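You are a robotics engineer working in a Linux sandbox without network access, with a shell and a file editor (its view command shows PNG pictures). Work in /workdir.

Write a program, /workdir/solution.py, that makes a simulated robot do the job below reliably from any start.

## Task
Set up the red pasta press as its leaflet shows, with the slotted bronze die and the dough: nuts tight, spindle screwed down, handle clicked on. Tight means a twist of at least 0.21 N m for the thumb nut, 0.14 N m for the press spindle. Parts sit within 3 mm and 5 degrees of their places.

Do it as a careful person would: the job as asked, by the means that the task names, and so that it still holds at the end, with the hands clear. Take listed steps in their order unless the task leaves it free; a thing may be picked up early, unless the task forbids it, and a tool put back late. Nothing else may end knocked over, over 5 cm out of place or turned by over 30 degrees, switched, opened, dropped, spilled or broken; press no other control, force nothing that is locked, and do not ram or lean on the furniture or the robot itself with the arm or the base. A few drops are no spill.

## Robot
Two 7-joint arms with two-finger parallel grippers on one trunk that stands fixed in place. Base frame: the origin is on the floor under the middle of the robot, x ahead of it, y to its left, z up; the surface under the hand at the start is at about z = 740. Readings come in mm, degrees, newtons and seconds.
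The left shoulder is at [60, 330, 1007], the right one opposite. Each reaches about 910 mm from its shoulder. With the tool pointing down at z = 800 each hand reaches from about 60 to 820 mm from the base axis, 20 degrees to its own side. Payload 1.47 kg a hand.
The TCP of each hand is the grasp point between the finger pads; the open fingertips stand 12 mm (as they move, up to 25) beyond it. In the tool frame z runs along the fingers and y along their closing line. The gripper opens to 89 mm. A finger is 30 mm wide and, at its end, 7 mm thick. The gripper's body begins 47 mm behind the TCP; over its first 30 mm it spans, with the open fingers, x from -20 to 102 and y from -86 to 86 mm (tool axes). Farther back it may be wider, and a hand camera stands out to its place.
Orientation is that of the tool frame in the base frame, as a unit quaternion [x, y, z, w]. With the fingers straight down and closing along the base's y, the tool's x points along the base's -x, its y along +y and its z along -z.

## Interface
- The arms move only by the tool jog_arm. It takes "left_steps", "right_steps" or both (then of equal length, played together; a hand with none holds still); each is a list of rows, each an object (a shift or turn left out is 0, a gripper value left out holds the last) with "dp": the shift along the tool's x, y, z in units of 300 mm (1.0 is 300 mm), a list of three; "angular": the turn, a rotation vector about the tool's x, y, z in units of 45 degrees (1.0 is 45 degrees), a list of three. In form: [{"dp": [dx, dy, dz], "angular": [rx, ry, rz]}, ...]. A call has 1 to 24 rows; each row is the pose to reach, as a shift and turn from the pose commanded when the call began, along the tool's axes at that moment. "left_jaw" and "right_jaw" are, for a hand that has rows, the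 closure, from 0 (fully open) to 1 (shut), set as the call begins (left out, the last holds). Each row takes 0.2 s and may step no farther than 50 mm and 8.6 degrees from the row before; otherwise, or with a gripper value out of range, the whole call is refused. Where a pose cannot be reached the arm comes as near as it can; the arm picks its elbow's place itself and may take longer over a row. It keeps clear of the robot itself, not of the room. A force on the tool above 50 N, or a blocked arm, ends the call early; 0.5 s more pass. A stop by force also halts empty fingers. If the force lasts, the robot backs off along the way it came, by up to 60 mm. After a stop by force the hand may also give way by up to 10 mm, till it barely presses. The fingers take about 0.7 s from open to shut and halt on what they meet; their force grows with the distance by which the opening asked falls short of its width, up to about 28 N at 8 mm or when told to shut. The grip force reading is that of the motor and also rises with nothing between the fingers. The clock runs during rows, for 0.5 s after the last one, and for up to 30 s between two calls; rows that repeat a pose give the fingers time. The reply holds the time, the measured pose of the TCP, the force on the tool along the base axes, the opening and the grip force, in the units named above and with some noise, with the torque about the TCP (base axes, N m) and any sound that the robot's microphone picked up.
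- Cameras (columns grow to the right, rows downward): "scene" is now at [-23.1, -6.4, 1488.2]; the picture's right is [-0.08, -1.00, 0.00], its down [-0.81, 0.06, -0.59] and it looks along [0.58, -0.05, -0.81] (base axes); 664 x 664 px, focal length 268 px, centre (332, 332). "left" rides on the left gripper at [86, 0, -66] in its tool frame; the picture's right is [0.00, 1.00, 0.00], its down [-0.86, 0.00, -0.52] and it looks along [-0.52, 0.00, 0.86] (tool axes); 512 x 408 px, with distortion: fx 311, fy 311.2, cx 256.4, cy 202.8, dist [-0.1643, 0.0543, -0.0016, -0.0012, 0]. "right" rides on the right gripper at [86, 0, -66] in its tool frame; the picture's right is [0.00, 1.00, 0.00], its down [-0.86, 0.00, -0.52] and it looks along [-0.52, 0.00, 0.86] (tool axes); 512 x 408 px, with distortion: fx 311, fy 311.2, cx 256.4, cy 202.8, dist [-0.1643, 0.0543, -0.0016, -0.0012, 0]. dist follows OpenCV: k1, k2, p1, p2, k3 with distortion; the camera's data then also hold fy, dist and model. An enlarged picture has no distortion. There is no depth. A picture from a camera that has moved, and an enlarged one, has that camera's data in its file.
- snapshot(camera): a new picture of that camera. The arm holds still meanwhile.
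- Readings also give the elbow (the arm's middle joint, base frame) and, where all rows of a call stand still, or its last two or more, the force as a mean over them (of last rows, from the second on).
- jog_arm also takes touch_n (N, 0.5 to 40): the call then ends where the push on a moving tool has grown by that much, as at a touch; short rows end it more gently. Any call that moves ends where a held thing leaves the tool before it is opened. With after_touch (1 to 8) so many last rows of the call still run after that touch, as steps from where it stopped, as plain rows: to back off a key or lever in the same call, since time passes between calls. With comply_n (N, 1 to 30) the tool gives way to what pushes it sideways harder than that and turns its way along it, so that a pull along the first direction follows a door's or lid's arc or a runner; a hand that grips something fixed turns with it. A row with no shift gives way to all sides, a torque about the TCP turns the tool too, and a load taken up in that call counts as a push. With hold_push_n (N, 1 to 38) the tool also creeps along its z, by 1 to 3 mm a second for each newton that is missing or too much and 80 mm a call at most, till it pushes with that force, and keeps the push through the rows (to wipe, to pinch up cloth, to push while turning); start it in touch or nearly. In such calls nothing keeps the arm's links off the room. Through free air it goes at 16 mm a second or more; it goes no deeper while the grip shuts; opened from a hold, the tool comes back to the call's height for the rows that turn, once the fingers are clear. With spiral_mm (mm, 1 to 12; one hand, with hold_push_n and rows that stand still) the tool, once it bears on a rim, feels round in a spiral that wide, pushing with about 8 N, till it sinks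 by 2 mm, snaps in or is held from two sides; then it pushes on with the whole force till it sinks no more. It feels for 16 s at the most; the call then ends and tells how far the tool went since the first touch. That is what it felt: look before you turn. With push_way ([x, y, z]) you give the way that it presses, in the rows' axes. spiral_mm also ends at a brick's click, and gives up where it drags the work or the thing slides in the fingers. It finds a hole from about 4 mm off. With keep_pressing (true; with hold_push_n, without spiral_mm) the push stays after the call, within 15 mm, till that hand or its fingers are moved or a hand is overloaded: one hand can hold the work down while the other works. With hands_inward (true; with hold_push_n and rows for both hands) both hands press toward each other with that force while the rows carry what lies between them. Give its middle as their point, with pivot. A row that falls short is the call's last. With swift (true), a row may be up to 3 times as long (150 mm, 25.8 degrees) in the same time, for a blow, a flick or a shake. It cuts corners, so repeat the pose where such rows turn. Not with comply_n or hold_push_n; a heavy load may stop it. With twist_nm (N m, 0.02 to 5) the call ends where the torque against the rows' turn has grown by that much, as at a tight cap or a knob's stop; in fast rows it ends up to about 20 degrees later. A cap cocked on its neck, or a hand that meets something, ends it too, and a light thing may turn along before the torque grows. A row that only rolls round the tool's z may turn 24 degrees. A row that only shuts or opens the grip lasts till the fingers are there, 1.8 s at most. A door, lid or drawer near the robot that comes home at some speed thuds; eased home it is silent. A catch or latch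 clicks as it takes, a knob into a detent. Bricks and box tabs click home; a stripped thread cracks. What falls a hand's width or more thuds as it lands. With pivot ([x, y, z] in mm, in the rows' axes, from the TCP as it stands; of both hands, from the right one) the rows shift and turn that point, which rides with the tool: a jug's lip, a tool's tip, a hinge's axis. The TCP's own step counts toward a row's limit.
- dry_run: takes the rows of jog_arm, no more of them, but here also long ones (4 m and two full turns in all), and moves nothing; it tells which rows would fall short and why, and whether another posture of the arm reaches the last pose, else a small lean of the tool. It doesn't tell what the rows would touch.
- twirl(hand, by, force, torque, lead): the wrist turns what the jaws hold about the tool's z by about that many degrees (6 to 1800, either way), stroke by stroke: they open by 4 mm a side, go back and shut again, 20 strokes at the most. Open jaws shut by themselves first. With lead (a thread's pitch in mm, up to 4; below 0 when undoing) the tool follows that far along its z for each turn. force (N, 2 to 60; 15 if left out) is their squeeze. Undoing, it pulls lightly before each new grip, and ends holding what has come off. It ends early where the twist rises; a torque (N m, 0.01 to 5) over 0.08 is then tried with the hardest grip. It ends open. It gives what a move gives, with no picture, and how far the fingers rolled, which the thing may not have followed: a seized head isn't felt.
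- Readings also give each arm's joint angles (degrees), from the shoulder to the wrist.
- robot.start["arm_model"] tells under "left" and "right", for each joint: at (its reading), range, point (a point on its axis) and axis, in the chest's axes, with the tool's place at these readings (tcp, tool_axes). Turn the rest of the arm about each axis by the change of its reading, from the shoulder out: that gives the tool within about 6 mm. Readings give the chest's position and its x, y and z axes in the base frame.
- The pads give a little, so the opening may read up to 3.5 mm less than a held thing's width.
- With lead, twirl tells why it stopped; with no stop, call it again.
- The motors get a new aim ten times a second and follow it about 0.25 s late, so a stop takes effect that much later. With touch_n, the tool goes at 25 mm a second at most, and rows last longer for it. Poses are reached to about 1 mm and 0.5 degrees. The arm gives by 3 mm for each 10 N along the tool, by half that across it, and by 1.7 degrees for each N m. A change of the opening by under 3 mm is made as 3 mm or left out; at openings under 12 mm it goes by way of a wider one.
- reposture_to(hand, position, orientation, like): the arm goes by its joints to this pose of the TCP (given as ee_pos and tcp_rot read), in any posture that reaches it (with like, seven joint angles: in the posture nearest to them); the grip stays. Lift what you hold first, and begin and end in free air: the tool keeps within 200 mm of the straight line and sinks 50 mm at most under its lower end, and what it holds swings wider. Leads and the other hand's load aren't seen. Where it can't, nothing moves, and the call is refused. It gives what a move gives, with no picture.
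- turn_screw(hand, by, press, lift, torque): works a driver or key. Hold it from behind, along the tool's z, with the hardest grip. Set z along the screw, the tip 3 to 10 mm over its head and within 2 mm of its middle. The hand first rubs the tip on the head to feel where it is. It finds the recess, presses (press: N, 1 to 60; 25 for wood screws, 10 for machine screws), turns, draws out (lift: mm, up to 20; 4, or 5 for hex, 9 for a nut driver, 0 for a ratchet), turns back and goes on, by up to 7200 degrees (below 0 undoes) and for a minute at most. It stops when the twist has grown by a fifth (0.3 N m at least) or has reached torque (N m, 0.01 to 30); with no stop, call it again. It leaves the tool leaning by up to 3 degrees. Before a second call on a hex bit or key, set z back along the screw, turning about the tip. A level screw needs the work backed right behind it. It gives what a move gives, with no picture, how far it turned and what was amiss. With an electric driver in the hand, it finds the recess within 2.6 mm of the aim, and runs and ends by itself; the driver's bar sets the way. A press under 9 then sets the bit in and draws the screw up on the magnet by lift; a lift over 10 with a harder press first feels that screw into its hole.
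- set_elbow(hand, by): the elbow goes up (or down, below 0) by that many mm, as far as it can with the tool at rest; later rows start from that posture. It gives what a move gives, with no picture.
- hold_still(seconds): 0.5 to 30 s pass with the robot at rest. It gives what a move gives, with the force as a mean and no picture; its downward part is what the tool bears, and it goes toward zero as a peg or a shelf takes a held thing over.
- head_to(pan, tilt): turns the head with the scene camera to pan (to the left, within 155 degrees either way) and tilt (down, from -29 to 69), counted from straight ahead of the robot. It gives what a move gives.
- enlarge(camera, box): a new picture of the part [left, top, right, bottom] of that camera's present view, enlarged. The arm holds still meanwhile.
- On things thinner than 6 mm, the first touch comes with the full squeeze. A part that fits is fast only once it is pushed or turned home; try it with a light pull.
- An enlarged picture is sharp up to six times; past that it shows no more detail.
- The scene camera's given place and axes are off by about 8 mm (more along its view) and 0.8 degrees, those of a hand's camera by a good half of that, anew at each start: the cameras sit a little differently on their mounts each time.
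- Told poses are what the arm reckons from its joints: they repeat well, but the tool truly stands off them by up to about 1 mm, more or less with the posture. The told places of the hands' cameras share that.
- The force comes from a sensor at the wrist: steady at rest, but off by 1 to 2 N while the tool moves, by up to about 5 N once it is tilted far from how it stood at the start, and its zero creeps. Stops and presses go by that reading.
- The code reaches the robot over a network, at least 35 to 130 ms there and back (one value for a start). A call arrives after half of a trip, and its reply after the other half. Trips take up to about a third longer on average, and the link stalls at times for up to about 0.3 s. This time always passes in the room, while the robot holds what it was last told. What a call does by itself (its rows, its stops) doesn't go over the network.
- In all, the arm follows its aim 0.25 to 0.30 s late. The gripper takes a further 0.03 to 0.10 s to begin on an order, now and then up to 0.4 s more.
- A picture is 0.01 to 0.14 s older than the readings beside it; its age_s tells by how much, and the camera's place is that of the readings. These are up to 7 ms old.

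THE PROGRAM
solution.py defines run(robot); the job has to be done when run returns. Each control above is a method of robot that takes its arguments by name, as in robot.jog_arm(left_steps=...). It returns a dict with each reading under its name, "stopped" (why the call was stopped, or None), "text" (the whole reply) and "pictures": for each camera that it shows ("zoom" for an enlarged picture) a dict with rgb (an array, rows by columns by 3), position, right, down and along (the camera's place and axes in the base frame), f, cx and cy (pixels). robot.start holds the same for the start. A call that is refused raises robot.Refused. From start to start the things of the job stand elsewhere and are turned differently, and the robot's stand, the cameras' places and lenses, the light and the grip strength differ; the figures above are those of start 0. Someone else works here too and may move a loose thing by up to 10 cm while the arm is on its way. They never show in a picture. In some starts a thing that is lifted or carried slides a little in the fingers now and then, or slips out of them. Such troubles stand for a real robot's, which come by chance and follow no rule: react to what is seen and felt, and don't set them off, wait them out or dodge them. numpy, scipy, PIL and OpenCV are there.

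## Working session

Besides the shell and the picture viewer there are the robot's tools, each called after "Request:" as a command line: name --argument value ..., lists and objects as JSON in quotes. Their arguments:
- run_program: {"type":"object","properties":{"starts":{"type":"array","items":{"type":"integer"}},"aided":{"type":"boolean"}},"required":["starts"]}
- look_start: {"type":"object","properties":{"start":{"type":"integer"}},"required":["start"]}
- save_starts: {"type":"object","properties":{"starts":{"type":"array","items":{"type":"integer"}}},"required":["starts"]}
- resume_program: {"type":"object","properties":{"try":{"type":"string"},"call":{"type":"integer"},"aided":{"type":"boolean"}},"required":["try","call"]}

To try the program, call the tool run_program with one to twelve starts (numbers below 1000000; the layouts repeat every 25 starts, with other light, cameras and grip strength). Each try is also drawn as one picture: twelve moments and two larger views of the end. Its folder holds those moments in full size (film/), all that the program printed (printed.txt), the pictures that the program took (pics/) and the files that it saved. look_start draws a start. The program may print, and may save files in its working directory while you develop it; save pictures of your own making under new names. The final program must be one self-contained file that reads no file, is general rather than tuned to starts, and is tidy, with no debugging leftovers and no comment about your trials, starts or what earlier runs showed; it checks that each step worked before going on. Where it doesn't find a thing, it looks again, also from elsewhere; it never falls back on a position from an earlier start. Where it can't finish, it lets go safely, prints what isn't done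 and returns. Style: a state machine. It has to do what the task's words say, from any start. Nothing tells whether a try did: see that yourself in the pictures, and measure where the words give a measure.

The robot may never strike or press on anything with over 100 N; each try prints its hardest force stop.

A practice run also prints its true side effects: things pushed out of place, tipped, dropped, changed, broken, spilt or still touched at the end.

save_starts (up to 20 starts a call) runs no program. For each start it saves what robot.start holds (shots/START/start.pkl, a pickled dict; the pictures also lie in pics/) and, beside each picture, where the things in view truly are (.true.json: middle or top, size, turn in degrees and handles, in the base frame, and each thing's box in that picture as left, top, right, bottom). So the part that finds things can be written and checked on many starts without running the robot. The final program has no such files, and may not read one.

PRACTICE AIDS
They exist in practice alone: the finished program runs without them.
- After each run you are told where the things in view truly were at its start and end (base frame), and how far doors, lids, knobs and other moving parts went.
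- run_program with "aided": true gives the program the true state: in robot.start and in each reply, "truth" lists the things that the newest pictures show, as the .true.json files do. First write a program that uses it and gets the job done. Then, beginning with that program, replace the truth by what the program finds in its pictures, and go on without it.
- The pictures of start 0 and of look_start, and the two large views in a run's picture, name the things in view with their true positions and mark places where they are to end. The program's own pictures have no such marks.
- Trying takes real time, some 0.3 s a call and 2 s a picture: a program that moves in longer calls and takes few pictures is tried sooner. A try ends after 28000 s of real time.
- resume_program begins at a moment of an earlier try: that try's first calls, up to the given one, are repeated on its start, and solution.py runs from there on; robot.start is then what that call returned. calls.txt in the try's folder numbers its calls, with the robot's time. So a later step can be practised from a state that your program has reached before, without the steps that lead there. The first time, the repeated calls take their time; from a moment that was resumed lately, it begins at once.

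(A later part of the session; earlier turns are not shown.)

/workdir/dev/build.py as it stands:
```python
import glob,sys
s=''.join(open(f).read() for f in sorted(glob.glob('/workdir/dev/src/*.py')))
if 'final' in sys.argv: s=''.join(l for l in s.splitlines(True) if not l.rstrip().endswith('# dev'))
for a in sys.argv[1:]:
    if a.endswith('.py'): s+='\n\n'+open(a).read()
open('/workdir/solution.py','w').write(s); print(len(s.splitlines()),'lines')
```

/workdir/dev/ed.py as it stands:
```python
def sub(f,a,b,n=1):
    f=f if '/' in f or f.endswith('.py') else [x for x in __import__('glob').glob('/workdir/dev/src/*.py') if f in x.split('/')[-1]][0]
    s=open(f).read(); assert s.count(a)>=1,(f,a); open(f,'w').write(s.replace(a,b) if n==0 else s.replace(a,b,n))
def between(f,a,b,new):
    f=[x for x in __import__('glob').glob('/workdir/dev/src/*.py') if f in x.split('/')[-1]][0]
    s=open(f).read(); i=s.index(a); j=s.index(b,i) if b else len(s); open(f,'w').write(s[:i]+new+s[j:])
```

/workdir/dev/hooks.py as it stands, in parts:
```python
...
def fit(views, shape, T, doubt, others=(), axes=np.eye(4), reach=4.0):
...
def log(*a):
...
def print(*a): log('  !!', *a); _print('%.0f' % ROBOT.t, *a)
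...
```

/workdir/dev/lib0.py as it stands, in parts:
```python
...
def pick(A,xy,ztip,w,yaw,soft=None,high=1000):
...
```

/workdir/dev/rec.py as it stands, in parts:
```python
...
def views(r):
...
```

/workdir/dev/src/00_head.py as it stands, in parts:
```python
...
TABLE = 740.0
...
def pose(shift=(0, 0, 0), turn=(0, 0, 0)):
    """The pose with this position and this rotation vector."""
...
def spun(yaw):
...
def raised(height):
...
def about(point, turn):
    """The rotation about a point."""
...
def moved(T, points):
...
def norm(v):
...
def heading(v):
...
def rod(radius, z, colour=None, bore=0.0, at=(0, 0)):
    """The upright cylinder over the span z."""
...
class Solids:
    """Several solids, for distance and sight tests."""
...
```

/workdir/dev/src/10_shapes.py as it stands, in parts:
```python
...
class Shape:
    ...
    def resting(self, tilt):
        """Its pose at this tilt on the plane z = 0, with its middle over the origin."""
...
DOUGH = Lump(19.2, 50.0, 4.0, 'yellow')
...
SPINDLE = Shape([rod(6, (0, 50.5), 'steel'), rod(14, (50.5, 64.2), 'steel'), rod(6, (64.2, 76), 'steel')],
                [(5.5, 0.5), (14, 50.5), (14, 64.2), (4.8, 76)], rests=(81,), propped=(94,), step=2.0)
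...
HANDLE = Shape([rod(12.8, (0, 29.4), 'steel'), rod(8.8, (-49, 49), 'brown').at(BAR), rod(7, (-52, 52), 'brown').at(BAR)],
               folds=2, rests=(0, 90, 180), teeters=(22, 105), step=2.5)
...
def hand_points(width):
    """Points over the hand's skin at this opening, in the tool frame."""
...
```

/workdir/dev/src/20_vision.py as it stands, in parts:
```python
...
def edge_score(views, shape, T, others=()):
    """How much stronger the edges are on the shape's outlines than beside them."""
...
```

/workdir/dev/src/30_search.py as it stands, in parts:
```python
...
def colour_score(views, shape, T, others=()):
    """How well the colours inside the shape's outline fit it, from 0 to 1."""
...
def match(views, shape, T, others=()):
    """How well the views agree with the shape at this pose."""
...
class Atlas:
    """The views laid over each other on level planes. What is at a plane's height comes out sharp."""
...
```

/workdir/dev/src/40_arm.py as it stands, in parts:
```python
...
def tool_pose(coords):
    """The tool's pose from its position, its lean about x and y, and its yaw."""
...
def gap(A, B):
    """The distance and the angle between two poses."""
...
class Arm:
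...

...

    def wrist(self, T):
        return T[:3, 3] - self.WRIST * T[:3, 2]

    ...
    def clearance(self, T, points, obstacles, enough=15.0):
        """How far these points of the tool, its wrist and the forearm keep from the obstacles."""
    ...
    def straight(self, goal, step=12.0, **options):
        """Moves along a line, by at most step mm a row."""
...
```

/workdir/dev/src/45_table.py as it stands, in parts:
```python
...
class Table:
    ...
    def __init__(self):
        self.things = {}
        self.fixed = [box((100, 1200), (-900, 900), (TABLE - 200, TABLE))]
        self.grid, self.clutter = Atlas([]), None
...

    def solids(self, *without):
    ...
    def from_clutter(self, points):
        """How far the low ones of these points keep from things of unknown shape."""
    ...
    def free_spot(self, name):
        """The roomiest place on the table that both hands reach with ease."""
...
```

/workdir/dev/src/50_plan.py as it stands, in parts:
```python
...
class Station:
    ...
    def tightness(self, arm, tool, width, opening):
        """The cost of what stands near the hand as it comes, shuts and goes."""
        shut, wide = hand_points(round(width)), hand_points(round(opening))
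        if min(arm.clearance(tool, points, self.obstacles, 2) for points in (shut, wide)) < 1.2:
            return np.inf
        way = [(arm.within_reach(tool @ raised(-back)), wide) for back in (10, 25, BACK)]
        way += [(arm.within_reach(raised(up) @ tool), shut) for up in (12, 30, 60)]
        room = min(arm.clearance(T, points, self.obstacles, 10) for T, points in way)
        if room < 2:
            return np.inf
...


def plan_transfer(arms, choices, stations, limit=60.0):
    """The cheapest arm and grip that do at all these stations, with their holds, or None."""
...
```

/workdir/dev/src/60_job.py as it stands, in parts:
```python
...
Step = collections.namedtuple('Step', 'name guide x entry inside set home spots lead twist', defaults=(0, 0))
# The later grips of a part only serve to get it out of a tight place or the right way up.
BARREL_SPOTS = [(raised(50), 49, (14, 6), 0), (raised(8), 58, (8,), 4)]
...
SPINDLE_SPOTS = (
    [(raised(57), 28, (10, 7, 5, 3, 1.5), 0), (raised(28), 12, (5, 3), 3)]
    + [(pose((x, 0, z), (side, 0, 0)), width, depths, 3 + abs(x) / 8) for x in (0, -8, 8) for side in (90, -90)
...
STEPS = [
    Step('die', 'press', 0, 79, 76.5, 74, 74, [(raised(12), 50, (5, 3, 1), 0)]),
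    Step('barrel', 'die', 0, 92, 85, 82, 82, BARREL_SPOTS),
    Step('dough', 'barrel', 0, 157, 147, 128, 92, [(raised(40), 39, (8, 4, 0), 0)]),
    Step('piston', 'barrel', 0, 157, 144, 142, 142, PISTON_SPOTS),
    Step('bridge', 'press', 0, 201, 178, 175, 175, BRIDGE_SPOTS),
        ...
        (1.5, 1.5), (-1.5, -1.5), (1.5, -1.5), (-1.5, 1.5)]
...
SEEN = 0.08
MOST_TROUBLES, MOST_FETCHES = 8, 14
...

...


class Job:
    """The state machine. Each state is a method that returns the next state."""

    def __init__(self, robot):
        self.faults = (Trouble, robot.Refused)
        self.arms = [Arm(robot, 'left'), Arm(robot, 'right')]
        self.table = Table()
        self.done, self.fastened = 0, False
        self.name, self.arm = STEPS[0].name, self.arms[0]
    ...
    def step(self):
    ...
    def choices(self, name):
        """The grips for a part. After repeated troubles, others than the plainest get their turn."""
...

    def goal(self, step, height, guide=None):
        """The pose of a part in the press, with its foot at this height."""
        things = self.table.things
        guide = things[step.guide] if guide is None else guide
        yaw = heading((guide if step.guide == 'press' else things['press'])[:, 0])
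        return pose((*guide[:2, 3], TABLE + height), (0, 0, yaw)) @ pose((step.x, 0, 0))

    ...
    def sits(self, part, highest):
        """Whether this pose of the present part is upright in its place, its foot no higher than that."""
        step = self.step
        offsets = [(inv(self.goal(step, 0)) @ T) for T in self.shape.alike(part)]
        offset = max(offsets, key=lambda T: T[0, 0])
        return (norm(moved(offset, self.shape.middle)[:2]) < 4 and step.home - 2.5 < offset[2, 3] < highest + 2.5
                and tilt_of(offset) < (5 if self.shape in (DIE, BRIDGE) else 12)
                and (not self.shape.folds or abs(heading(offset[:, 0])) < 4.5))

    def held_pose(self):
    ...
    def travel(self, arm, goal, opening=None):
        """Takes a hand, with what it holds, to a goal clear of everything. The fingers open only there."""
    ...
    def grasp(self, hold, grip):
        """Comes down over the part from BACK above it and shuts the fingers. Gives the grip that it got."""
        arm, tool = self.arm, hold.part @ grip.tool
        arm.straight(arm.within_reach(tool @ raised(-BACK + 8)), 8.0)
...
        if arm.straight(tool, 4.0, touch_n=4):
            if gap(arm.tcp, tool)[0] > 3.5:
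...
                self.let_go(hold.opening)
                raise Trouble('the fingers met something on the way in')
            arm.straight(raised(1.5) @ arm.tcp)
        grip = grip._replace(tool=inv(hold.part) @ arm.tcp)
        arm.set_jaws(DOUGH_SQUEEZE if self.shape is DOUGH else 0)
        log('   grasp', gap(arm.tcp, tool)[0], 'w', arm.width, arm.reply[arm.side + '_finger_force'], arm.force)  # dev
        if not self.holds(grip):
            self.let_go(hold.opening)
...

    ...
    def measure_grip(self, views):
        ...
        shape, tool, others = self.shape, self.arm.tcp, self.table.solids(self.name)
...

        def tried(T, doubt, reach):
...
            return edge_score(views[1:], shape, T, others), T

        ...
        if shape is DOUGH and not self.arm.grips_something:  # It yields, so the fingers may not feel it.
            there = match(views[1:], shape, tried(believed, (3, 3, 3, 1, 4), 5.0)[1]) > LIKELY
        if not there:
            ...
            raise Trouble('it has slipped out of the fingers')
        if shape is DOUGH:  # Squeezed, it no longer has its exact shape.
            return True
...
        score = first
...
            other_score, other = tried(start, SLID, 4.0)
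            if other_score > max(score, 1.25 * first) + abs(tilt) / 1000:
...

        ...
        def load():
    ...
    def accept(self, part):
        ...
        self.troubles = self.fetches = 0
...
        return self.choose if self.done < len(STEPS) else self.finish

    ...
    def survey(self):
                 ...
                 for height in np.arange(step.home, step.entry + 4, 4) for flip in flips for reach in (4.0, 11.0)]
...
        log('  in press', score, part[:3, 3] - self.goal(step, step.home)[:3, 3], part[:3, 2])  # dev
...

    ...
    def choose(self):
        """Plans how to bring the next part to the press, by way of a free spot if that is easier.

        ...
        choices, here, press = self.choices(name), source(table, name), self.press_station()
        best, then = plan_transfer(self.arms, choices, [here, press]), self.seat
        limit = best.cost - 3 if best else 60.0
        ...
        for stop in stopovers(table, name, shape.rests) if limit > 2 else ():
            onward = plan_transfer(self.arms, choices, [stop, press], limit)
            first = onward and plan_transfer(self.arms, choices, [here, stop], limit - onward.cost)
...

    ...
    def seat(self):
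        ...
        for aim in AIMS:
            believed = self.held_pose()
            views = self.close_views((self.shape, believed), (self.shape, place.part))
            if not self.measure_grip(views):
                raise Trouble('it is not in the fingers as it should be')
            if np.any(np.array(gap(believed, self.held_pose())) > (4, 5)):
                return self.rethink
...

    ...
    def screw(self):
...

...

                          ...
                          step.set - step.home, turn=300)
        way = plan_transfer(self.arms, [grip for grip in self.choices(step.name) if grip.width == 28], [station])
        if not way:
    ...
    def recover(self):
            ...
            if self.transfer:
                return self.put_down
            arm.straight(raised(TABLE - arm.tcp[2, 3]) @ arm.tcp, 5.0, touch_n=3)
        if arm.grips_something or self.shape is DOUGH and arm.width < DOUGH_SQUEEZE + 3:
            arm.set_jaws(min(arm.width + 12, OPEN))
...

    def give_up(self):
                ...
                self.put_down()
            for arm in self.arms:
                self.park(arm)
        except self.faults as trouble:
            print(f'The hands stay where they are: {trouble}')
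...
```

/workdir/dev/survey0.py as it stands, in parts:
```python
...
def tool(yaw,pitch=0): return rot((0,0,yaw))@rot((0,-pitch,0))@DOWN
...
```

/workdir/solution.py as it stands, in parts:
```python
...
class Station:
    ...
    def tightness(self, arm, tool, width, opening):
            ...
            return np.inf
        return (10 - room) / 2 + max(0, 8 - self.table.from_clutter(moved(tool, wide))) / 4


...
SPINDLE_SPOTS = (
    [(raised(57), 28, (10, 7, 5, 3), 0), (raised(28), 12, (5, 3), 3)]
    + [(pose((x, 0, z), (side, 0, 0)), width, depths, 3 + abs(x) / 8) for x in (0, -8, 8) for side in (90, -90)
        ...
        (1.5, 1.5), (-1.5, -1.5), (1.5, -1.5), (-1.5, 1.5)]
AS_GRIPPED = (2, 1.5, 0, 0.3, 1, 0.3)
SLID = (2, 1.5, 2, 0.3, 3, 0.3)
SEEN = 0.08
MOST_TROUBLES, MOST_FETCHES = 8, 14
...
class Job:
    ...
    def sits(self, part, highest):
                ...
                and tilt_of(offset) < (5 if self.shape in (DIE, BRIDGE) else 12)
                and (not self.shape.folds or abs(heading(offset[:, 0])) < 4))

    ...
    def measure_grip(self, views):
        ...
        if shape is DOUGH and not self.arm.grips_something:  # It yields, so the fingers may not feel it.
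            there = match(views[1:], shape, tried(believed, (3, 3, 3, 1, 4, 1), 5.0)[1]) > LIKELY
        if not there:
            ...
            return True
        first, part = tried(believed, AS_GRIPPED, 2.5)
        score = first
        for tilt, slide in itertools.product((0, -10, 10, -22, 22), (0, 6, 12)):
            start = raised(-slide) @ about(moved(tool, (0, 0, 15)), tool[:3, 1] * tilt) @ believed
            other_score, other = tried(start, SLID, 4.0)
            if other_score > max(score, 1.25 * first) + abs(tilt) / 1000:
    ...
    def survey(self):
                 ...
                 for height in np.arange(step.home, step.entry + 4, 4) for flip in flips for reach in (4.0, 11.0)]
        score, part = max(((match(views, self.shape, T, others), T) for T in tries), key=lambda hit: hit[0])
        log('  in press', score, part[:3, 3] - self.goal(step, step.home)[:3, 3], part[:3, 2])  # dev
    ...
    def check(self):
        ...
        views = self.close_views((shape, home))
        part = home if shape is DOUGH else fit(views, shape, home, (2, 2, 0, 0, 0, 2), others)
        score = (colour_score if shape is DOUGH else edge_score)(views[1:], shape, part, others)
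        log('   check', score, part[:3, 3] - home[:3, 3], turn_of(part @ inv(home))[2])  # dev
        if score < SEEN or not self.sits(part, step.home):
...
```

```bash
cd /workdir/dev; export OMP_NUM_THREADS=1; PYTHONPATH=. python3 - <<'E'
from ed import *
sub('arm','''    def wrist(self, T):''','''    def contact(self, force, torque):
        """The point at which the hand touches, judged by what was added to this force and torque."""
        force, torque = self.force - force, self.torque - torque
        points = moved(self.tcp, hand_points(round(self.width)))
        miss = norm(np.cross(points - self.tcp[:3, 3], force) - 1000 * torque) / max(norm(force), 1.0)
        return points[np.argmin(miss + points[:, 2] / 2)]

    def wrist(self, T):''')
sub('table',"""        self.grid, self.clutter = Atlas([]), None
""","""        self.grid, self.clutter = Atlas([]), None
        self.bumps = []  # Where a hand has met something unseen.
""")
sub('plan',"""        return (10 - room) / 2 + max(0, 8 - self.table.from_clutter(moved(tool, wide))) / 4
""","""        hand = moved(tool, wide)
        bumps = sum(Solids([bump]).clearance(hand) < 1 for bump in self.table.bumps)
        return (10 - room) / 2 + max(0, 8 - self.table.from_clutter(hand)) / 4 + 10 * bumps
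""")
sub('job',"""        if arm.straight(tool, 4.0, touch_n=4):
            if gap(arm.tcp, tool)[0] > 3.5:
""","""        free = arm.force, arm.torque
        if arm.straight(tool, 4.0, touch_n=4):
            if gap(arm.tcp, tool)[0] > 3.5:
                x, y, z = arm.contact(*free)
                log('   bump', x, y, z, gap(arm.tcp, tool)[0], arm.force - free[0], arm.torque - free[1], arm.tcp[:3, 3])  # dev
                self.table.bumps.append(rod(25, (TABLE - 10, z), at=(x, y)))
""")
sub('job',"""        for arm in self.arms:
            arm.balks.clear()
""","""        for memory in [self.table.bumps] + [arm.balks for arm in self.arms]:
            memory.clear()
""")
sub('job',"[(raised(57), 28, (10, 7, 5, 3), 0),","[(raised(57), 28, (10, 7, 5, 3, 1.5), 0),")
sub('job',"""        believed = self.held_pose()

        def tried(T, doubt, reach):
            T = fit(views, shape, T, doubt, others, tool, reach)
""","""        believed, rolls = self.held_pose(), (0, -5, 5) if shape is HANDLE else (0,)

        def tried(T, doubt, reach):
            T = fit(views, shape, T, (*doubt, 0.3 + max(rolls) / 2), others, tool, reach)
""")
sub('job',"tried(believed, (3, 3, 3, 1, 4, 1), 5.0)","tried(believed, (3, 3, 3, 1, 4), 5.0)")
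sub('job',"""AS_GRIPPED = (2, 1.5, 0, 0.3, 1, 0.3)
SLID = (2, 1.5, 2, 0.3, 3, 0.3)
""","""# How far a part may be off in the fingers: along the tool's axes, and about its x and y.
AS_GRIPPED = (2, 1.5, 0, 0.3, 1)
SLID = (2, 1.5, 2, 0.3, 3)
""")
sub('job',"""        first, part = tried(believed, AS_GRIPPED, 2.5)
        score = first
        for tilt, slide in itertools.product((0, -10, 10, -22, 22), (0, 6, 12)):
            start = raised(-slide) @ about(moved(tool, (0, 0, 15)), tool[:3, 1] * tilt) @ believed
""","""        first, part = best_of(tried(believed @ spun(roll), AS_GRIPPED, 2.5) for roll in rolls)
        score = first
        for tilt, slide, roll in itertools.product((0, -10, 10, -22, 22), (0, 6, 12), rolls):
            start = raised(-slide) @ about(moved(tool, (0, 0, 15)), tool[:3, 1] * tilt) @ believed @ spun(roll)
""")
sub('job',"score, part = max(((match(views, self.shape, T, others), T) for T in tries), key=lambda hit: hit[0])","score, part = best_of((match(views, self.shape, T, others), T) for T in tries)")
sub('job',"""        part = home if shape is DOUGH else fit(views, shape, home, (2, 2, 0, 0, 0, 2), others)
        score = (colour_score if shape is DOUGH else edge_score)(views[1:], shape, part, others)
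""","""        if shape is DOUGH:
            score, part = colour_score(views[1:], shape, home, others), home
        else:
            yaws = (0, -4, 4) if shape is HANDLE else (0,)
            tries = [fit(views, shape, home @ spun(yaw), (2, 2, 0, 0, 0, 2), others) for yaw in yaws]
            score, part = best_of((edge_score(views[1:], shape, T, others), T) for T in tries)
""")
sub('job',"abs(heading(offset[:, 0])) < 4))","abs(heading(offset[:, 0])) < 4.5))")
sub('job','''class Job:''','''def best_of(hits):
    """The best of these (score, pose) pairs."""
    return max(hits, key=lambda hit: hit[0])


class Job:''')
E
cat > t55.py <<'E'
from t41 import *
J=load(1); name='spindle'; k=7
for st in STEPS[:k]: J.table.things[st.name]=J.goal(st,st.home,J.table.things['press'])
J.done=k
J.table.things[name]=pose((685.3,277,TABLE))@spun(heading((-.97,.12)))@SPINDLE.resting(81)
for n in range(4):
    J.choose(); t=J.transfer; tool=t.pick.part@t.grip.tool
    pts=moved(tool,hand_points(round(t.pick.opening))); on=pts[pts[:,1]>294]
    if not len(on) or on[:,2].min()>750: print('clear',on[:,2].min() if len(on) else None); break
    p=on[on[:,2].argmin()]; print('bump',p); J.table.bumps.append(rod(25,(730,750),at=p[:2]))
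E
python3 t55.py
```

```text
   plan spindle left seat cost 0.75 3.75 7.83 w 28 44 44 [659.0, 280.0, 771.0, -3.0, -26.0, 173.0] [637.0, 55.0, 993.0, -54.0, -9.0, 280.0]
bump [658.89 305.96 743.  ]
   plan spindle left seat cost 1.75 3.91 7.83 w 28 44 44 [657.0, 277.0, 774.0, 5.0, -27.0, 169.0] [636.0, 58.0, 995.0, -54.0, -9.0, 280.0]
clear 751.1178968007856
```

```bash
cd /workdir/dev; python3 build.py hooks.py
```

```text
1867 lines
```

Request:
run_program --starts '[51,55,50,53,57,59]'

```text
start 51: the program ran to its end; ended at 2059 s after 861 calls; force stops 0; side effects: none; picture: runs/033_start51/film.png
truly, at the start (base frame, mm): slotted bronze die middle [620.0, 190.0, 749.0], turned -179.0 degrees; press barrel middle [421.0, 50.0, 777.0], turned -94.0 degrees; pasta dough middle [719.0, 143.0, 765.0], turned 8.0 degrees; press piston middle [407.0, -58.0, 754.0], turned 47.0 degrees; press bridge middle [516.0, 80.0, 747.0], turned 112.0 degrees; thumb nut middle [584.0, -82.0, 773.0], turned 79.0 degrees; thumb nut middle [573.0, -141.0, 773.0], turned 79.0 degrees; press handle middle [716.0, -138.0, 781.0], turned -101.0 degrees; four-hole die middle [495.0, 230.0, 749.0], turned -90.0 degrees; smoked duck chunk middle [499.0, 324.0, 762.0], turned 87.0 degrees; smoked duck chunk middle [573.0, 324.0, 762.0], turned 77.0 degrees; smoked duck chunk middle [536.0, 376.0, 762.0], turned -103.0 degrees
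truly, at the end (base frame, mm): press barrel middle [641.0, 40.0, 859.0], turned -99.0 degrees; press piston middle [641.0, 39.0, 896.0], turned -54.0 degrees; press bridge middle [640.0, 39.0, 922.0], turned 90.0 degrees; thumb nut middle [640.0, -15.0, 936.0], turned 17.0 degrees; thumb nut middle [640.0, 95.0, 936.0], turned 23.0 degrees; press spindle middle [640.0, 39.0, 948.0], turned 124.0 degrees; press handle middle [640.0, 39.0, 990.0], turned -90.0 degrees; smoked duck chunk middle [536.0, 376.0, 762.0], turned -103.0 degrees; small enamel pan middle [610.0, 550.0, 762.0], turned -90.0 degrees; smoked duck chunk middle [499.0, 324.0, 762.0], turned 87.0 degrees
118 spindle: the fingers did not shut on it
337 barrel: stopped in row 14 (right hand): the held thing left the tool; the commanded pose is now the measured one
686 piston: stopped in row 14 (left hand): the held thing left the tool; the commanded pose is now the measured one
1331 second nut: stopped in row 6 (right hand): the held thing left the tool; the commanded pose is now the measured one
2059 The press is set up.

start 55: the program ran to its end; ended at 1276 s after 587 calls; force stops 0; side effects: none; picture: runs/033_start55/film.png
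truly, at the start (base frame, mm): slotted bronze die middle [387.0, -38.0, 749.0], turned -27.0 degrees; press barrel middle [709.0, 76.0, 777.0], turned -27.0 degrees; pasta dough middle [573.0, 97.0, 765.0], turned 24.0 degrees; press piston middle [493.0, -299.0, 754.0], turned -5.0 degrees; press bridge middle [512.0, -63.0, 747.0], turned -66.0 degrees; thumb nut middle [581.0, -214.0, 773.0], turned 78.0 degrees; thumb nut middle [568.0, -272.0, 773.0], turned 78.0 degrees; press spindle middle [734.0, -15.0, 752.0], turned -14.0 degrees; press handle middle [712.0, -273.0, 781.0], turned -102.0 degrees; four-hole die middle [495.0, 130.0, 749.0], turned -90.0 degrees; smoked duck chunk middle [499.0, 224.0, 762.0], turned 87.0 degrees
truly, at the end (base frame, mm): press barrel middle [641.0, -60.0, 859.0], turned -58.0 degrees; press piston middle [641.0, -59.0, 896.0], turned 14.0 degrees; press bridge middle [641.0, -59.0, 922.0], turned -90.0 degrees; thumb nut middle [640.0, -5.0, 936.0], turned 43.0 degrees; thumb nut middle [640.0, -115.0, 936.0], turned 19.0 degrees; press spindle middle [641.0, -59.0, 948.0], turned 173.0 degrees; press handle middle [641.0, -59.0, 990.0], turned -90.0 degrees; small enamel pan middle [610.0, 450.0, 762.0], turned -90.0 degrees
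1276 The press is set up.

start 50: the program ran to its end; ended at 1402 s after 617 calls; force stops 0; side effects: none; picture: runs/033_start50/film.png
truly, at the start (base frame, mm): slotted bronze die middle [590.0, 172.0, 749.0], turned 7.0 degrees; press barrel middle [673.0, 192.0, 777.0], turned -169.0 degrees; pasta dough middle [717.0, 64.0, 765.0], turned -72.0 degrees; press piston middle [477.0, 146.0, 754.0], turned 152.0 degrees; press bridge middle [377.0, -6.0, 747.0], turned 24.0 degrees; thumb nut middle [566.0, -137.0, 773.0], turned 100.0 degrees; thumb nut middle [577.0, -196.0, 773.0], turned 100.0 degrees; press spindle middle [476.0, -170.0, 752.0], turned -179.0 degrees; press handle middle [709.0, -141.0, 781.0], turned -80.0 degrees; four-hole die middle [495.0, 230.0, 749.0], turned -90.0 degrees; smoked duck chunk middle [499.0, 324.0, 762.0], turned 87.0 degrees; smoked duck chunk middle [573.0, 324.0, 762.0], turned 77.0 degrees
truly, at the end (base frame, mm): press barrel middle [640.0, 40.0, 859.0], turned 150.0 degrees; press piston middle [640.0, 39.0, 896.0], turned 136.0 degrees; press bridge middle [640.0, 39.0, 922.0], turned -91.0 degrees; thumb nut middle [640.0, -15.0, 936.0], turned 37.0 degrees; thumb nut middle [640.0, 95.0, 936.0], turned 71.0 degrees; press spindle middle [640.0, 39.0, 948.0], turned 177.0 degrees; press handle middle [640.0, 39.0, 990.0], turned -91.0 degrees; smoked duck chunk middle [536.0, 376.0, 762.0], turned -103.0 degrees; small enamel pan middle [610.0, 550.0, 762.0], turned -90.0 degrees; smoked duck chunk middle [499.0, 324.0, 762.0], turned 87.0 degrees
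232 piston: stopped in row 5 (left hand): the held thing left the tool; the commanded pose is now the measured one
686 second nut: stopped in row 6 (right hand): the held thing left the tool; the commanded pose is now the measured one
1402 The press is set up.

start 53: the program ran to its end; ended at 1367 s after 598 calls; force stops 0; side effects: none; picture: runs/033_start53/film.png
truly, at the start (base frame, mm): slotted bronze die middle [550.0, 180.0, 749.0], turned -171.0 degrees; press barrel middle [608.0, 278.0, 777.0], turned 163.0 degrees; pasta dough middle [440.0, 63.0, 765.0], turned 92.0 degrees; press piston middle [539.0, 58.0, 754.0], turned -32.0 degrees; press bridge middle [722.0, 113.0, 747.0], turned 77.0 degrees; thumb nut middle [585.0, -40.0, 773.0], turned 90.0 degrees; thumb nut middle [585.0, -100.0, 773.0], turned 90.0 degrees; press spindle middle [550.0, -158.0, 752.0], turned -5.0 degrees; press handle middle [725.0, -70.0, 781.0], turned -90.0 degrees; four-hole die middle [495.0, 280.0, 749.0], turned -90.0 degrees; press parts block middle [655.0, -70.0, 758.0], turned -90.0 degrees; smoked duck chunk middle [499.0, 374.0, 762.0], turned 87.0 degrees
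truly, at the end (base frame, mm): press barrel middle [641.0, 90.0, 860.0], turned 113.0 degrees; press piston middle [642.0, 90.0, 895.0], turned -13.0 degrees; press bridge middle [640.0, 90.0, 922.0], turned -90.0 degrees; thumb nut middle [640.0, 145.0, 936.0], turned 54.0 degrees; thumb nut middle [640.0, 35.0, 936.0], turned 32.0 degrees; press spindle middle [640.0, 90.0, 948.0], turned 144.0 degrees; press handle middle [640.0, 90.0, 990.0], turned 90.0 degrees; smoked duck chunk middle [536.0, 426.0, 762.0], turned -103.0 degrees; smoked duck chunk middle [499.0, 374.0, 762.0], turned 87.0 degrees; small enamel pan middle [610.0, 600.0, 762.0], turned -90.0 degrees; smoked duck chunk middle [610.0, 426.0, 762.0], turned 104.0 degrees; smoked duck chunk middle [573.0, 374.0, 762.0], turned 77.0 degrees
262 bridge: it is not where it was
1367 The press is set up.

start 57: the program ran to its end; ended at 1284 s after 575 calls; force stops 0; side effects: none; picture: runs/033_start57/film.png
truly, at the start (base frame, mm): slotted bronze die middle [577.0, 155.0, 749.0], turned -86.0 degrees; press barrel middle [626.0, 54.0, 777.0], turned 144.0 degrees; pasta dough middle [708.0, 109.0, 765.0], turned 153.0 degrees; press piston middle [499.0, -168.0, 754.0], turned 110.0 degrees; press bridge middle [435.0, -61.0, 747.0], turned 20.0 degrees; thumb nut middle [585.0, -190.0, 773.0], turned 90.0 degrees; thumb nut middle [585.0, -250.0, 773.0], turned 90.0 degrees; press spindle middle [429.0, -233.0, 752.0], turned -170.0 degrees; press handle middle [725.0, -220.0, 781.0], turned -90.0 degrees; smoked duck chunk middle [499.0, 224.0, 762.0], turned 87.0 degrees; four-hole die middle [495.0, 130.0, 749.0], turned -90.0 degrees; press parts block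 middle [655.0, -220.0, 758.0], turned -90.0 degrees; smoked duck chunk middle [536.0, 276.0, 762.0], turned -103.0 degrees; smoked duck chunk middle [573.0, 224.0, 762.0], turned 77.0 degrees; smoked duck chunk middle [610.0, 276.0, 762.0], turned 104.0 degrees
truly, at the end (base frame, mm): press barrel middle [641.0, -58.0, 859.0], turned 124.0 degrees; press piston middle [642.0, -58.0, 896.0], turned 119.0 degrees; press bridge middle [640.0, -59.0, 922.0], turned 90.0 degrees; thumb nut middle [640.0, -115.0, 936.0], turned 28.0 degrees; thumb nut middle [640.0, -5.0, 936.0], turned 50.0 degrees; press spindle middle [640.0, -59.0, 948.0], turned -160.0 degrees; press handle middle [640.0, -59.0, 990.0], turned -90.0 degrees; small enamel pan middle [610.0, 450.0, 762.0], turned -90.0 degrees
282 bridge: it is not where it was
1284 The press is set up.

start 59: the program ran to its end; ended at 2113 s after 1044 calls; force stops 0; side effects: none; picture: runs/033_start59/film.png
truly, at the start (base frame, mm): slotted bronze die middle [690.0, 152.0, 749.0], turned 119.0 degrees; press barrel middle [523.0, 142.0, 777.0], turned -6.0 degrees; pasta dough middle [613.0, 168.0, 765.0], turned 26.0 degrees; press piston middle [365.0, -18.0, 754.0], turned 43.0 degrees; press bridge middle [435.0, 54.0, 747.0], turned -6.0 degrees; thumb nut middle [579.0, -85.0, 773.0], turned 91.0 degrees; thumb nut middle [579.0, -145.0, 773.0], turned 91.0 degrees; press spindle middle [550.0, -196.0, 752.0], turned -35.0 degrees; press handle middle [719.0, -114.0, 781.0], turned -89.0 degrees; four-hole die middle [495.0, 230.0, 749.0], turned -90.0 degrees; smoked duck chunk middle [499.0, 324.0, 762.0], turned 87.0 degrees; smoked duck chunk middle [536.0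, 376.0, 762.0], turned -103.0 degrees; smoked duck chunk middle [573.0, 324.0, 762.0], turned 77.0 degrees
truly, at the end (base frame, mm): press barrel middle [641.0, 41.0, 859.0], turned -36.0 degrees; press piston middle [642.0, 41.0, 896.0], turned 63.0 degrees; press bridge middle [640.0, 40.0, 922.0], turned -90.0 degrees; thumb nut middle [640.0, 95.0, 936.0], turned 41.0 degrees; thumb nut middle [640.0, -15.0, 936.0], turned 22.0 degrees; press spindle middle [640.0, 40.0, 949.0], turned -77.0 degrees; press handle middle [640.0, 40.0, 990.0], turned -91.0 degrees; smoked duck chunk middle [536.0, 376.0, 762.0], turned -103.0 degrees; small enamel pan middle [610.0, 550.0, 762.0], turned -90.0 degrees; smoked duck chunk middle [499.0, 324.0, 762.0], turned 87.0 degrees
154 barrel: it is not where it was
1666 spindle: it does not go in
2112 The press is set up.
```

```bash
cd /workdir/runs; grep -v "stroke" 033_start59/log.txt | cut -c1-200 | awk '/plan spindle/{p=1} p{print; n++} n>150{exit}' | grep -v "found [^s]\|pull"; grep -h tighten 033*/log.txt | cut -c1-150
```

```text
   plan spindle left seat cost 6.5 3.65 3.33 w 12 19 28 [553.0, -200.0, 770.0, -21.0, -29.0, 144.0] [625.0, 53.0, 963.0, -29.0, -35.0, 320.0]
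1098.3 fetch spindle  [call 514]
   look 0.19 [-0.23, 1.46, -0.0] [0.0, 0.0, -0.14]
   rival 0.07 81.0
   rival 0.13 94.0
   rival 0.06 94.0
   grasp 1.25 w 11.5 27.7 [1.9, 0.5, 2.0]
1120.6 seat spindle  [call 522]
   carry 46 25.0
   in hand 0.12 0.17 [1.02, 0.7, -1.57] [-0.01, -10.83, 0.01] w 11.5 [0.9, 0.8, -1.0]
1132.3 rethink spindle  [call 527]
1132.3 seat spindle  [call 527]
   carry 6 25.0
   in hand 0.16 0.16 [0.1, -0.39, -0.0] [-0.01, -0.02, 0.01] w 11.5 [0.7, 0.3, -1.0]
   seat (0, 0) [-0.83, -0.28]
   touch 1.05 [2.0, 0.0, 0.3]
   press 0.45 [1.9, 0.7, 1.9]
   in hand 0.15 0.15 [-0.36, 0.01, -0.0] [0.0, 0.13, -0.0] w 11.5 [0.7, 0.3, -1.0]
   seat (1.2, 0) [-0.07, -0.14]
   touch 0.53 [-0.5, 0.3, 0.3]
   in hand 0.19 0.19 [-0.66, 0.32, 0.0] [0.12, -0.51, -0.08] w 11.5 [0.8, 0.4, -1.1]
   seat (-1.2, 0) [-0.11, -0.24]
   touch 0.2 [0.7, -0.4, 0.1]
   in hand 0.15 0.15 [-0.95, -0.41, 0.0] [0.01, -0.52, -0.01] w 11.1 [0.6, 0.4, -0.9]
   seat (0, 1.2) [-0.53, -0.36]
   touch 0.79 [0.6, -1.7, -0.3]
   in hand 0.17 0.17 [-1.03, 0.05, 0.0] [-0.02, -0.37, 0.01] w 11.1 [0.5, 0.3, -1.0]
   seat (0, -1.2) [-0.09, -0.23]
   touch 2.06 [0.4, -0.4, 0.3]
   in hand 0.14 0.14 [2.63, -0.04, -0.0] [0.01, 0.43, -0.0] w 11.1 [0.4, 0.1, -1.1]
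   seat (2.4, 0) [-0.36, -0.24]
   touch 1.86 [-0.7, 0.8, 1.3]
   in hand 0.06 0.17 [4.32, -1.45, 5.59] [0.1, -13.46, -0.05] w 11.1 [0.7, 0.2, -0.9]
1275.8 rethink spindle  [call 621]
1275.8 seat spindle  [call 621]
   carry 42 25.0
   in hand 0.12 0.18 [1.37, 1.52, -5.25] [-0.03, -10.62, 0.01] w 11.1 [0.7, 0.1, -1.1]
1287.2 rethink spindle  [call 626]
1287.2 seat spindle  [call 626]
   carry 38 27.26
   in hand 0.16 0.16 [-0.36, 0.18, -0.0] [-0.02, -0.26, 0.0] w 11.1 [0.5, -0.2, -1.0]
   seat (0, 0) [0.35, -0.38]
   touch -6.62 [0.0, 0.2, 2.0]
   in hand 0.16 0.16 [-0.05, -0.33, -0.0] [0.01, 0.18, -0.0] w 11.1 [0.5, 0.0, -1.1]
   seat (1.2, 0) [0.31, -0.43]
   touch -7.17 [0.1, -0.1, 0.4]
   in hand 0.07 0.19 [3.11, -0.0, 3.25] [0.03, 12.63, -0.01] w 11.1 [0.4, 0.1, -1.0]
1343.5 rethink spindle  [call 657]
1343.5 seat spindle  [call 657]
   carry 7 25.0
   in hand 0.01 0.15 [3.58, 0.05, 14.96] [-0.01, 4.36, 0.0] w 11.1 [0.4, 0.0, -0.8]
1346.4 rethink spindle  [call 660]
1346.4 seat spindle  [call 660]
   carry 43 25.0
   in hand 0.08 0.12 [5.34, 3.99, -2.83] [0.07, 1.26, -0.04] w 11.1 [0.8, 0.2, -1.2]
1358.0 rethink spindle  [call 665]
1358.0 seat spindle  [call 665]
   carry 41 25.43
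   in hand 0.09 0.09 [-1.05, -2.14, 0.0] [-0.03, 0.77, 0.02] w 11.1 [0.5, 0.2, -1.0]
   seat (0, 0) [-0.5, 0.04]
   touch -7.92 [0.1, -0.2, 0.1]
   in hand 0.08 0.13 [4.79, -1.12, -2.73] [0.08, 2.61, -0.04] w 11.1 [0.3, 0.0, -1.0]
1393.3 rethink spindle  [call 685]
1393.3 seat spindle  [call 685]
   carry 6 25.34
   in hand 0.09 0.09 [0.08, 0.02, -0.0] [0.03, -0.1, -0.02] w 11.1 [0.7, 0.4, -0.9]
   seat (0, 0) [0.08, -0.34]
   touch -8.68 [-0.1, 0.2, 0.0]
   in hand 0.11 0.11 [0.08, -1.37, -0.0] [-0.08, -0.01, 0.05] w 11.1 [0.5, 0.4, -0.9]
   seat (1.2, 0) [-0.25, -0.6]
   touch -8.17 [-0.1, -0.4, 0.1]
   in hand 0.09 0.09 [-0.07, 0.56, -0.0] [-0.06, -0.18, 0.04] w 11.1 [0.5, 0.1, -0.8]
   seat (-1.2, 0) [-0.56, -0.63]
   touch -8.17 [0.4, 0.2, 0.2]
   in hand 0.11 0.11 [-0.07, -2.11, -0.0] [-0.03, -0.32, 0.02] w 11.1 [0.7, 0.2, -0.9]
   seat (0, 1.2) [0.22, -0.49]
   touch -8.54 [-0.2, 0.1, -0.1]
   in hand 0.1 0.1 [0.1, 1.86, -0.0] [-0.03, 0.13, 0.02] w 11.1 [0.6, 0.2, -0.9]
   seat (0, -1.2) [-0.4, -0.5]
   touch -8.28 [0.0, 0.0, 0.1]
   in hand 0.11 0.11 [-0.03, -1.01, -0.0] [0.14, -0.08, -0.08] w 11.1 [0.8, 0.1, -0.9]
   seat (2.4, 0) [0.08, -0.51]
   touch -8.04 [-0.2, 0.2, 0.0]
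   in hand 0.13 0.13 [0.31, 1.77, -0.0] [0.01, 0.24, -0.01] w 11.1 [0.8, 0.1, -0.8]
   seat (-2.4, 0) [-0.86, -0.61]
   touch -8.3 [-0.2, 0.4, -0.2]
   in hand 0.11 0.11 [-0.0, -0.99, -0.0] [-0.05, -0.01, 0.03] w 11.1 [0.6, 0.5, -0.8]
   seat (1.5, 1.5) [0.04, -0.42]
   touch -7.62 [0.0, -0.2, 0.2]
   in hand 0.11 0.11 [0.2, 0.92, -0.0] [-0.02, 0.21, 0.01] w 11.1 [0.6, 0.3, -0.9]
   seat (-1.5, -1.5) [-0.46, -0.35]
   touch -8.27 [0.1, -0.1, 0.2]
   in hand 0.1 0.1 [-0.11, -0.83, -0.0] [0.0, -0.06, -0.0] w 11.1 [0.6, 0.5, -0.8]
   seat (1.5, -1.5) [0.1, -0.44]
   touch -7.97 [0.1, -0.1, 0.0]
   in hand 0.13 0.13 [0.15, -0.5, -0.0] [0.16, -0.02, -0.1] w 11.1 [0.5, 0.4, -0.9]
   seat (-1.5, 1.5) [-0.29, -0.47]
   touch -8.72 [0.1, -0.1, 0.0]
  !! spindle: it does not go in
1666.4 recover spindle  [call 851]
1672.1 survey spindle  [call 854]
  in press 0.04 [0.36, -1.2, 15.22] [0.03, 0.02, 1.0]
  found spare die 0.29 [494.08, 230.15, 749.0] [0.0, -0.0, 1.0] 0.29 [0.28]
  found spindle 0.12 [761.19, 124.5, 751.7] [0.05, -0.99, 0.16] 0.12 [0.03, 0.08, 0.06, 0.13, 0.13, 0.05]
1740.4 make_room spindle  [call 888]
1740.4 choose spindle  [call 888]
   plan spindle left put_down cost 3.0 1.25 0.62 w 14 30 30 [755.0, 110.0, 786.0, -8.0, -12.0, 184.0] [442.0, -11.0, 786.0, -9.0, 3.0, 150.0]
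1740.4 fetch spindle  [call 888]
   look 0.23 [0.04, 0.33, -0.0] [-0.0, -0.0, 0.05]
   tighten 18.0 0.01 [0.02, 0.05, 0.04, 0.03, 0.08, 0.01, 0.17, 0.21, 0.01, 0.33] 
   tighten 10.5 0.04 [0.03, 0.05, 0.19, 0.31] 
   tighten 3.0 -0.01 [0.25] 
   tighten 24.0 0.01 [0.25, 0.19, 0.15, 0.12, 0.14, 0.08, 0.17, 0.14, 0.11, 0.1, 0.04, 0.1, 0.12, 0.22, 0.3] heard: thud
   tighten 3.0 0.01 [0.28] heard: thud
   tighten 3.0 0.02 [0.24] heard: thud
   tighten 12.0 0.01 [0.07, -0.01, -0.05, 0.01, 0.13, 0.2, 0.27] 
   tighten 15.0 0.01 [0.04, 0.08, 0.01, -0.04, -0.02, 0.18, 0.24, 0.32] 
   tighten 3.0 0.0 [0.24] 
   tighten 4.5 -0.0 [0.27, 0.35] 
   tighten 18.0 0.02 [0.1, 0.15, 0.08, 0.14, 0.12, -0.0, 0.04, 0.08, 0.12, 0.26, 0.3] 
   tighten 3.0 0.02 [0.25] 
   tighten 3.0 -0.01 [0.29] 
   tighten 9.0 0.0 [-0.01, 0.18, 0.17, 0.33] 
   tighten 3.0 -0.01 [0.21] 
   tighten 6.0 0.01 [0.19, 0.26, 0.29] 
   tighten 40.5 0.01 [0.19, 0.19, 0.18, 0.14, 0.13, 0.14, 0.04, 0.01, 0.06, -0.05, -0.0, 0.1, 0.11, 0.24, 0.25, 0.25, 0.26, 0.26, 0.22, 0.2, 0.21, 0.1
   tighten 3.0 0.02 [0.25] heard: thud
```

```bash
cd /workdir/dev; export OMP_NUM_THREADS=1; PYTHONPATH=. python3 - <<'E'
from ed import *
sub('job',"# The later grips of a part only serve to get it out of a tight place or the right way up.","# Grips of another width than a part's first only serve to get it out of a tight place or the right way up.")
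sub('job','''    def goal(self, step, height, guide=None):''','''    def firm_choices(self):
        """The grips that are fit for setting the present part in."""
        return [grip for grip in self.choices(self.step.name) if grip.width == self.step.spots[0][1]]

    def goal(self, step, height, guide=None):''')
sub('job',"best, then = plan_transfer(self.arms, choices, [here, press]), self.seat","best, then = plan_transfer(self.arms, self.firm_choices(), [here, press]), self.seat")
sub('job',"onward = plan_transfer(self.arms, choices, [stop, press], limit)","onward = plan_transfer(self.arms, self.firm_choices(), [stop, press], limit)")
sub('job',"way = plan_transfer(self.arms, [grip for grip in self.choices(step.name) if grip.width == 28], [station])","way = plan_transfer(self.arms, self.firm_choices(), [station])")
sub('job',"""                return self.put_down
            arm.straight(raised(TABLE""","""                return self.put_down
            self.travel(arm, tool_pose((*self.table.free_spot(self.name)[:2], TABLE + 170, 0, 0, 180)))
            arm.straight(raised(TABLE""")
E
python3 t14.py 1 9 11 | cut -c1-200; python3 t41.py die barrel dough piston bridge first_nut spindle handle
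```

```text
== start 1
   plan spindle left put_down cost 4.0 0.74 0.72 w 14 30 30 [711.0, 52.0, 791.0, 6.0, -3.0, 205.0] [350.0, 135.0, 792.0, -5.0, 9.0, 150.0]
   plan spindle right put_down cost 0.0 0.27 0.33 w 28 44 44 [341.0, 135.0, 769.0, -3.0, 2.0, 240.0] [433.0, -9.0, 769.0, -3.0, 2.0, 240.0]
   plan spindle left seat cost 1.25 2.55 3.0 w 28 44 44 [427.0, -20.0, 771.0, 31.0, -18.0, 60.0] [627.0, 47.0, 997.0, -23.0, -39.0, 150.0]
   80s survey clearance 49
== start 9
   plan spindle left seat cost 2.12 3.14 7.83 w 28 35 44 [521.0, -183.0, 775.0, -2.0, -31.0, 136.0] [637.0, 59.0, 996.0, -54.0, -10.0, 280.0]
   9s survey clearance 49
== start 11
   plan spindle left seat cost 2.12 2.62 3.0 w 28 44 44 [369.0, -4.0, 774.0, 33.0, -16.0, 48.0] [626.0, 48.0, 999.0, -22.0, -39.0, 150.0]
   2s survey clearance 49
die 90 6 [507. -22.] ['25(c5 l20/45)', 'seat 2'] 9s
die 90 3 [ 574. -188.] ['25(c7 l36/30)', 'seat 2'] 11s
die 90 3 [477. -90.] ['25(c5 l20/45)', 'seat 2'] 8s
barrel 94.3 2 [493. 153.] ['94(c1 l6/6)', 'seat 10'] 4s
barrel 94.3 7 [563. 116.] ['0(c9 l50/45)', 'seat 0'] 1s
barrel 94.3 7 [611. 131.] ['0(c9 l50/45)', 'seat 0'] 2s
barrel 180 11 [555. 176.] ['94(c9 l55/31)', '94(c1 l6/6)', '0(c7 l49/45)', 'seat 0'] 6s
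barrel 180 5 [652. 172.] ['94(c10 l40/46)', 'seat 12'] 5s
barrel 180 11 [438. 147.] ['94(c10 l40/46)', '94(c1 l6/6)', '0(c7 l49/45)', 'seat 0'] 6s
dough 90 3 [525. -23.] ['0(c6 l45/45)', 'seat 0'] 2s
dough 90 7 [584. 153.] ['0(c8 l45/45)', 'seat 0'] 2s
dough 90 1 [477. -81.] ['20(c5 l20/50)', 'seat 0'] 3s
piston 123 7 [ 557. -111.] ['123(c4 l2/2)', 'FAIL'] 7s
piston 123 1 [562. 130.] ['40(c12 l42/45)', 'seat 0'] 2s
piston 123 9 [532. -76.] ['123(c5 l25/2)', '40(c10 l39/46)', 'seat 0'] 4s
piston 180 9 [425.   7.] ['123(c7 l40/17)', '40(c10 l39/46)', 'seat 0'] 3s
piston 180 6 [500. 114.] ['123(c7 l40/17)', '40(c9 l38/45)', 'seat 0'] 4s
piston 180 9 [ 673. -193.] ['123(c8 l40/17)', '40(c10 l39/46)', 'seat 0'] 4s
bridge 90 5 [ 554. -146.] ['50(c6 l0/40)', 'seat 0'] 2s
bridge 90 4 [577. -37.] ['50(c6 l0/40)', 'seat 4'] 5s
bridge 90 7 [661. 108.] ['50(c6 l0/40)', 'seat 0'] 2s
first nut 90 0 [568.  57.] ['90(c2 l14/10)', 'seat 7'] 9s
first nut 90 1 [ 433. -127.] ['seat 7'] 1s
first nut 90 8 [546. 202.] ['90(c1 l5/5)', 'seat 7'] 4s
first nut 180 4 [ 426. -150.] ['^98(c13 l40/42)', '90(c1 l5/5)', 'seat 7'] 15s
first nut 180 12 [446.  52.] ['98(c17 l55/27)', '90(c1 l5/5)', 'seat 7'] 19s
first nut 180 5 [ 426. -166.] ['^98(c13 l40/42)', '90(c1 l5/5)', 'seat 7'] 17s
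spindle 81 5 [426. 147.] ['81(c2 l11/4)', 'seat 7'] 7s
spindle 81 1 [457. -38.] ['seat 7'] 0s
spindle 81 11 [446.  65.] ['81(c1 l4/4)', 'seat 7'] 4s
handle 90 6 [429. 139.] ['22(c9 l20/48)', 'seat 1'] 2s
handle 90 5 [608.  91.] ['22(c9 l20/48)', 'seat 1'] 2s
handle 90 11 [ 427. -172.] ['22(c9 l20/48)', 'seat 1'] 2s
handle 180 8 [ 438. -130.] ['105(c15 l40/35)', '22(c9 l20/48)', 'seat 1'] 5s
handle 180 7 [581. 206.] ['105(c11 l40/35)', '22(c9 l20/48)', 'seat 1'] 5s
handle 180 12 [436. -38.] ['105(c10 l40/35)', '22(c9 l20/48)', 'seat 1'] 5s
```

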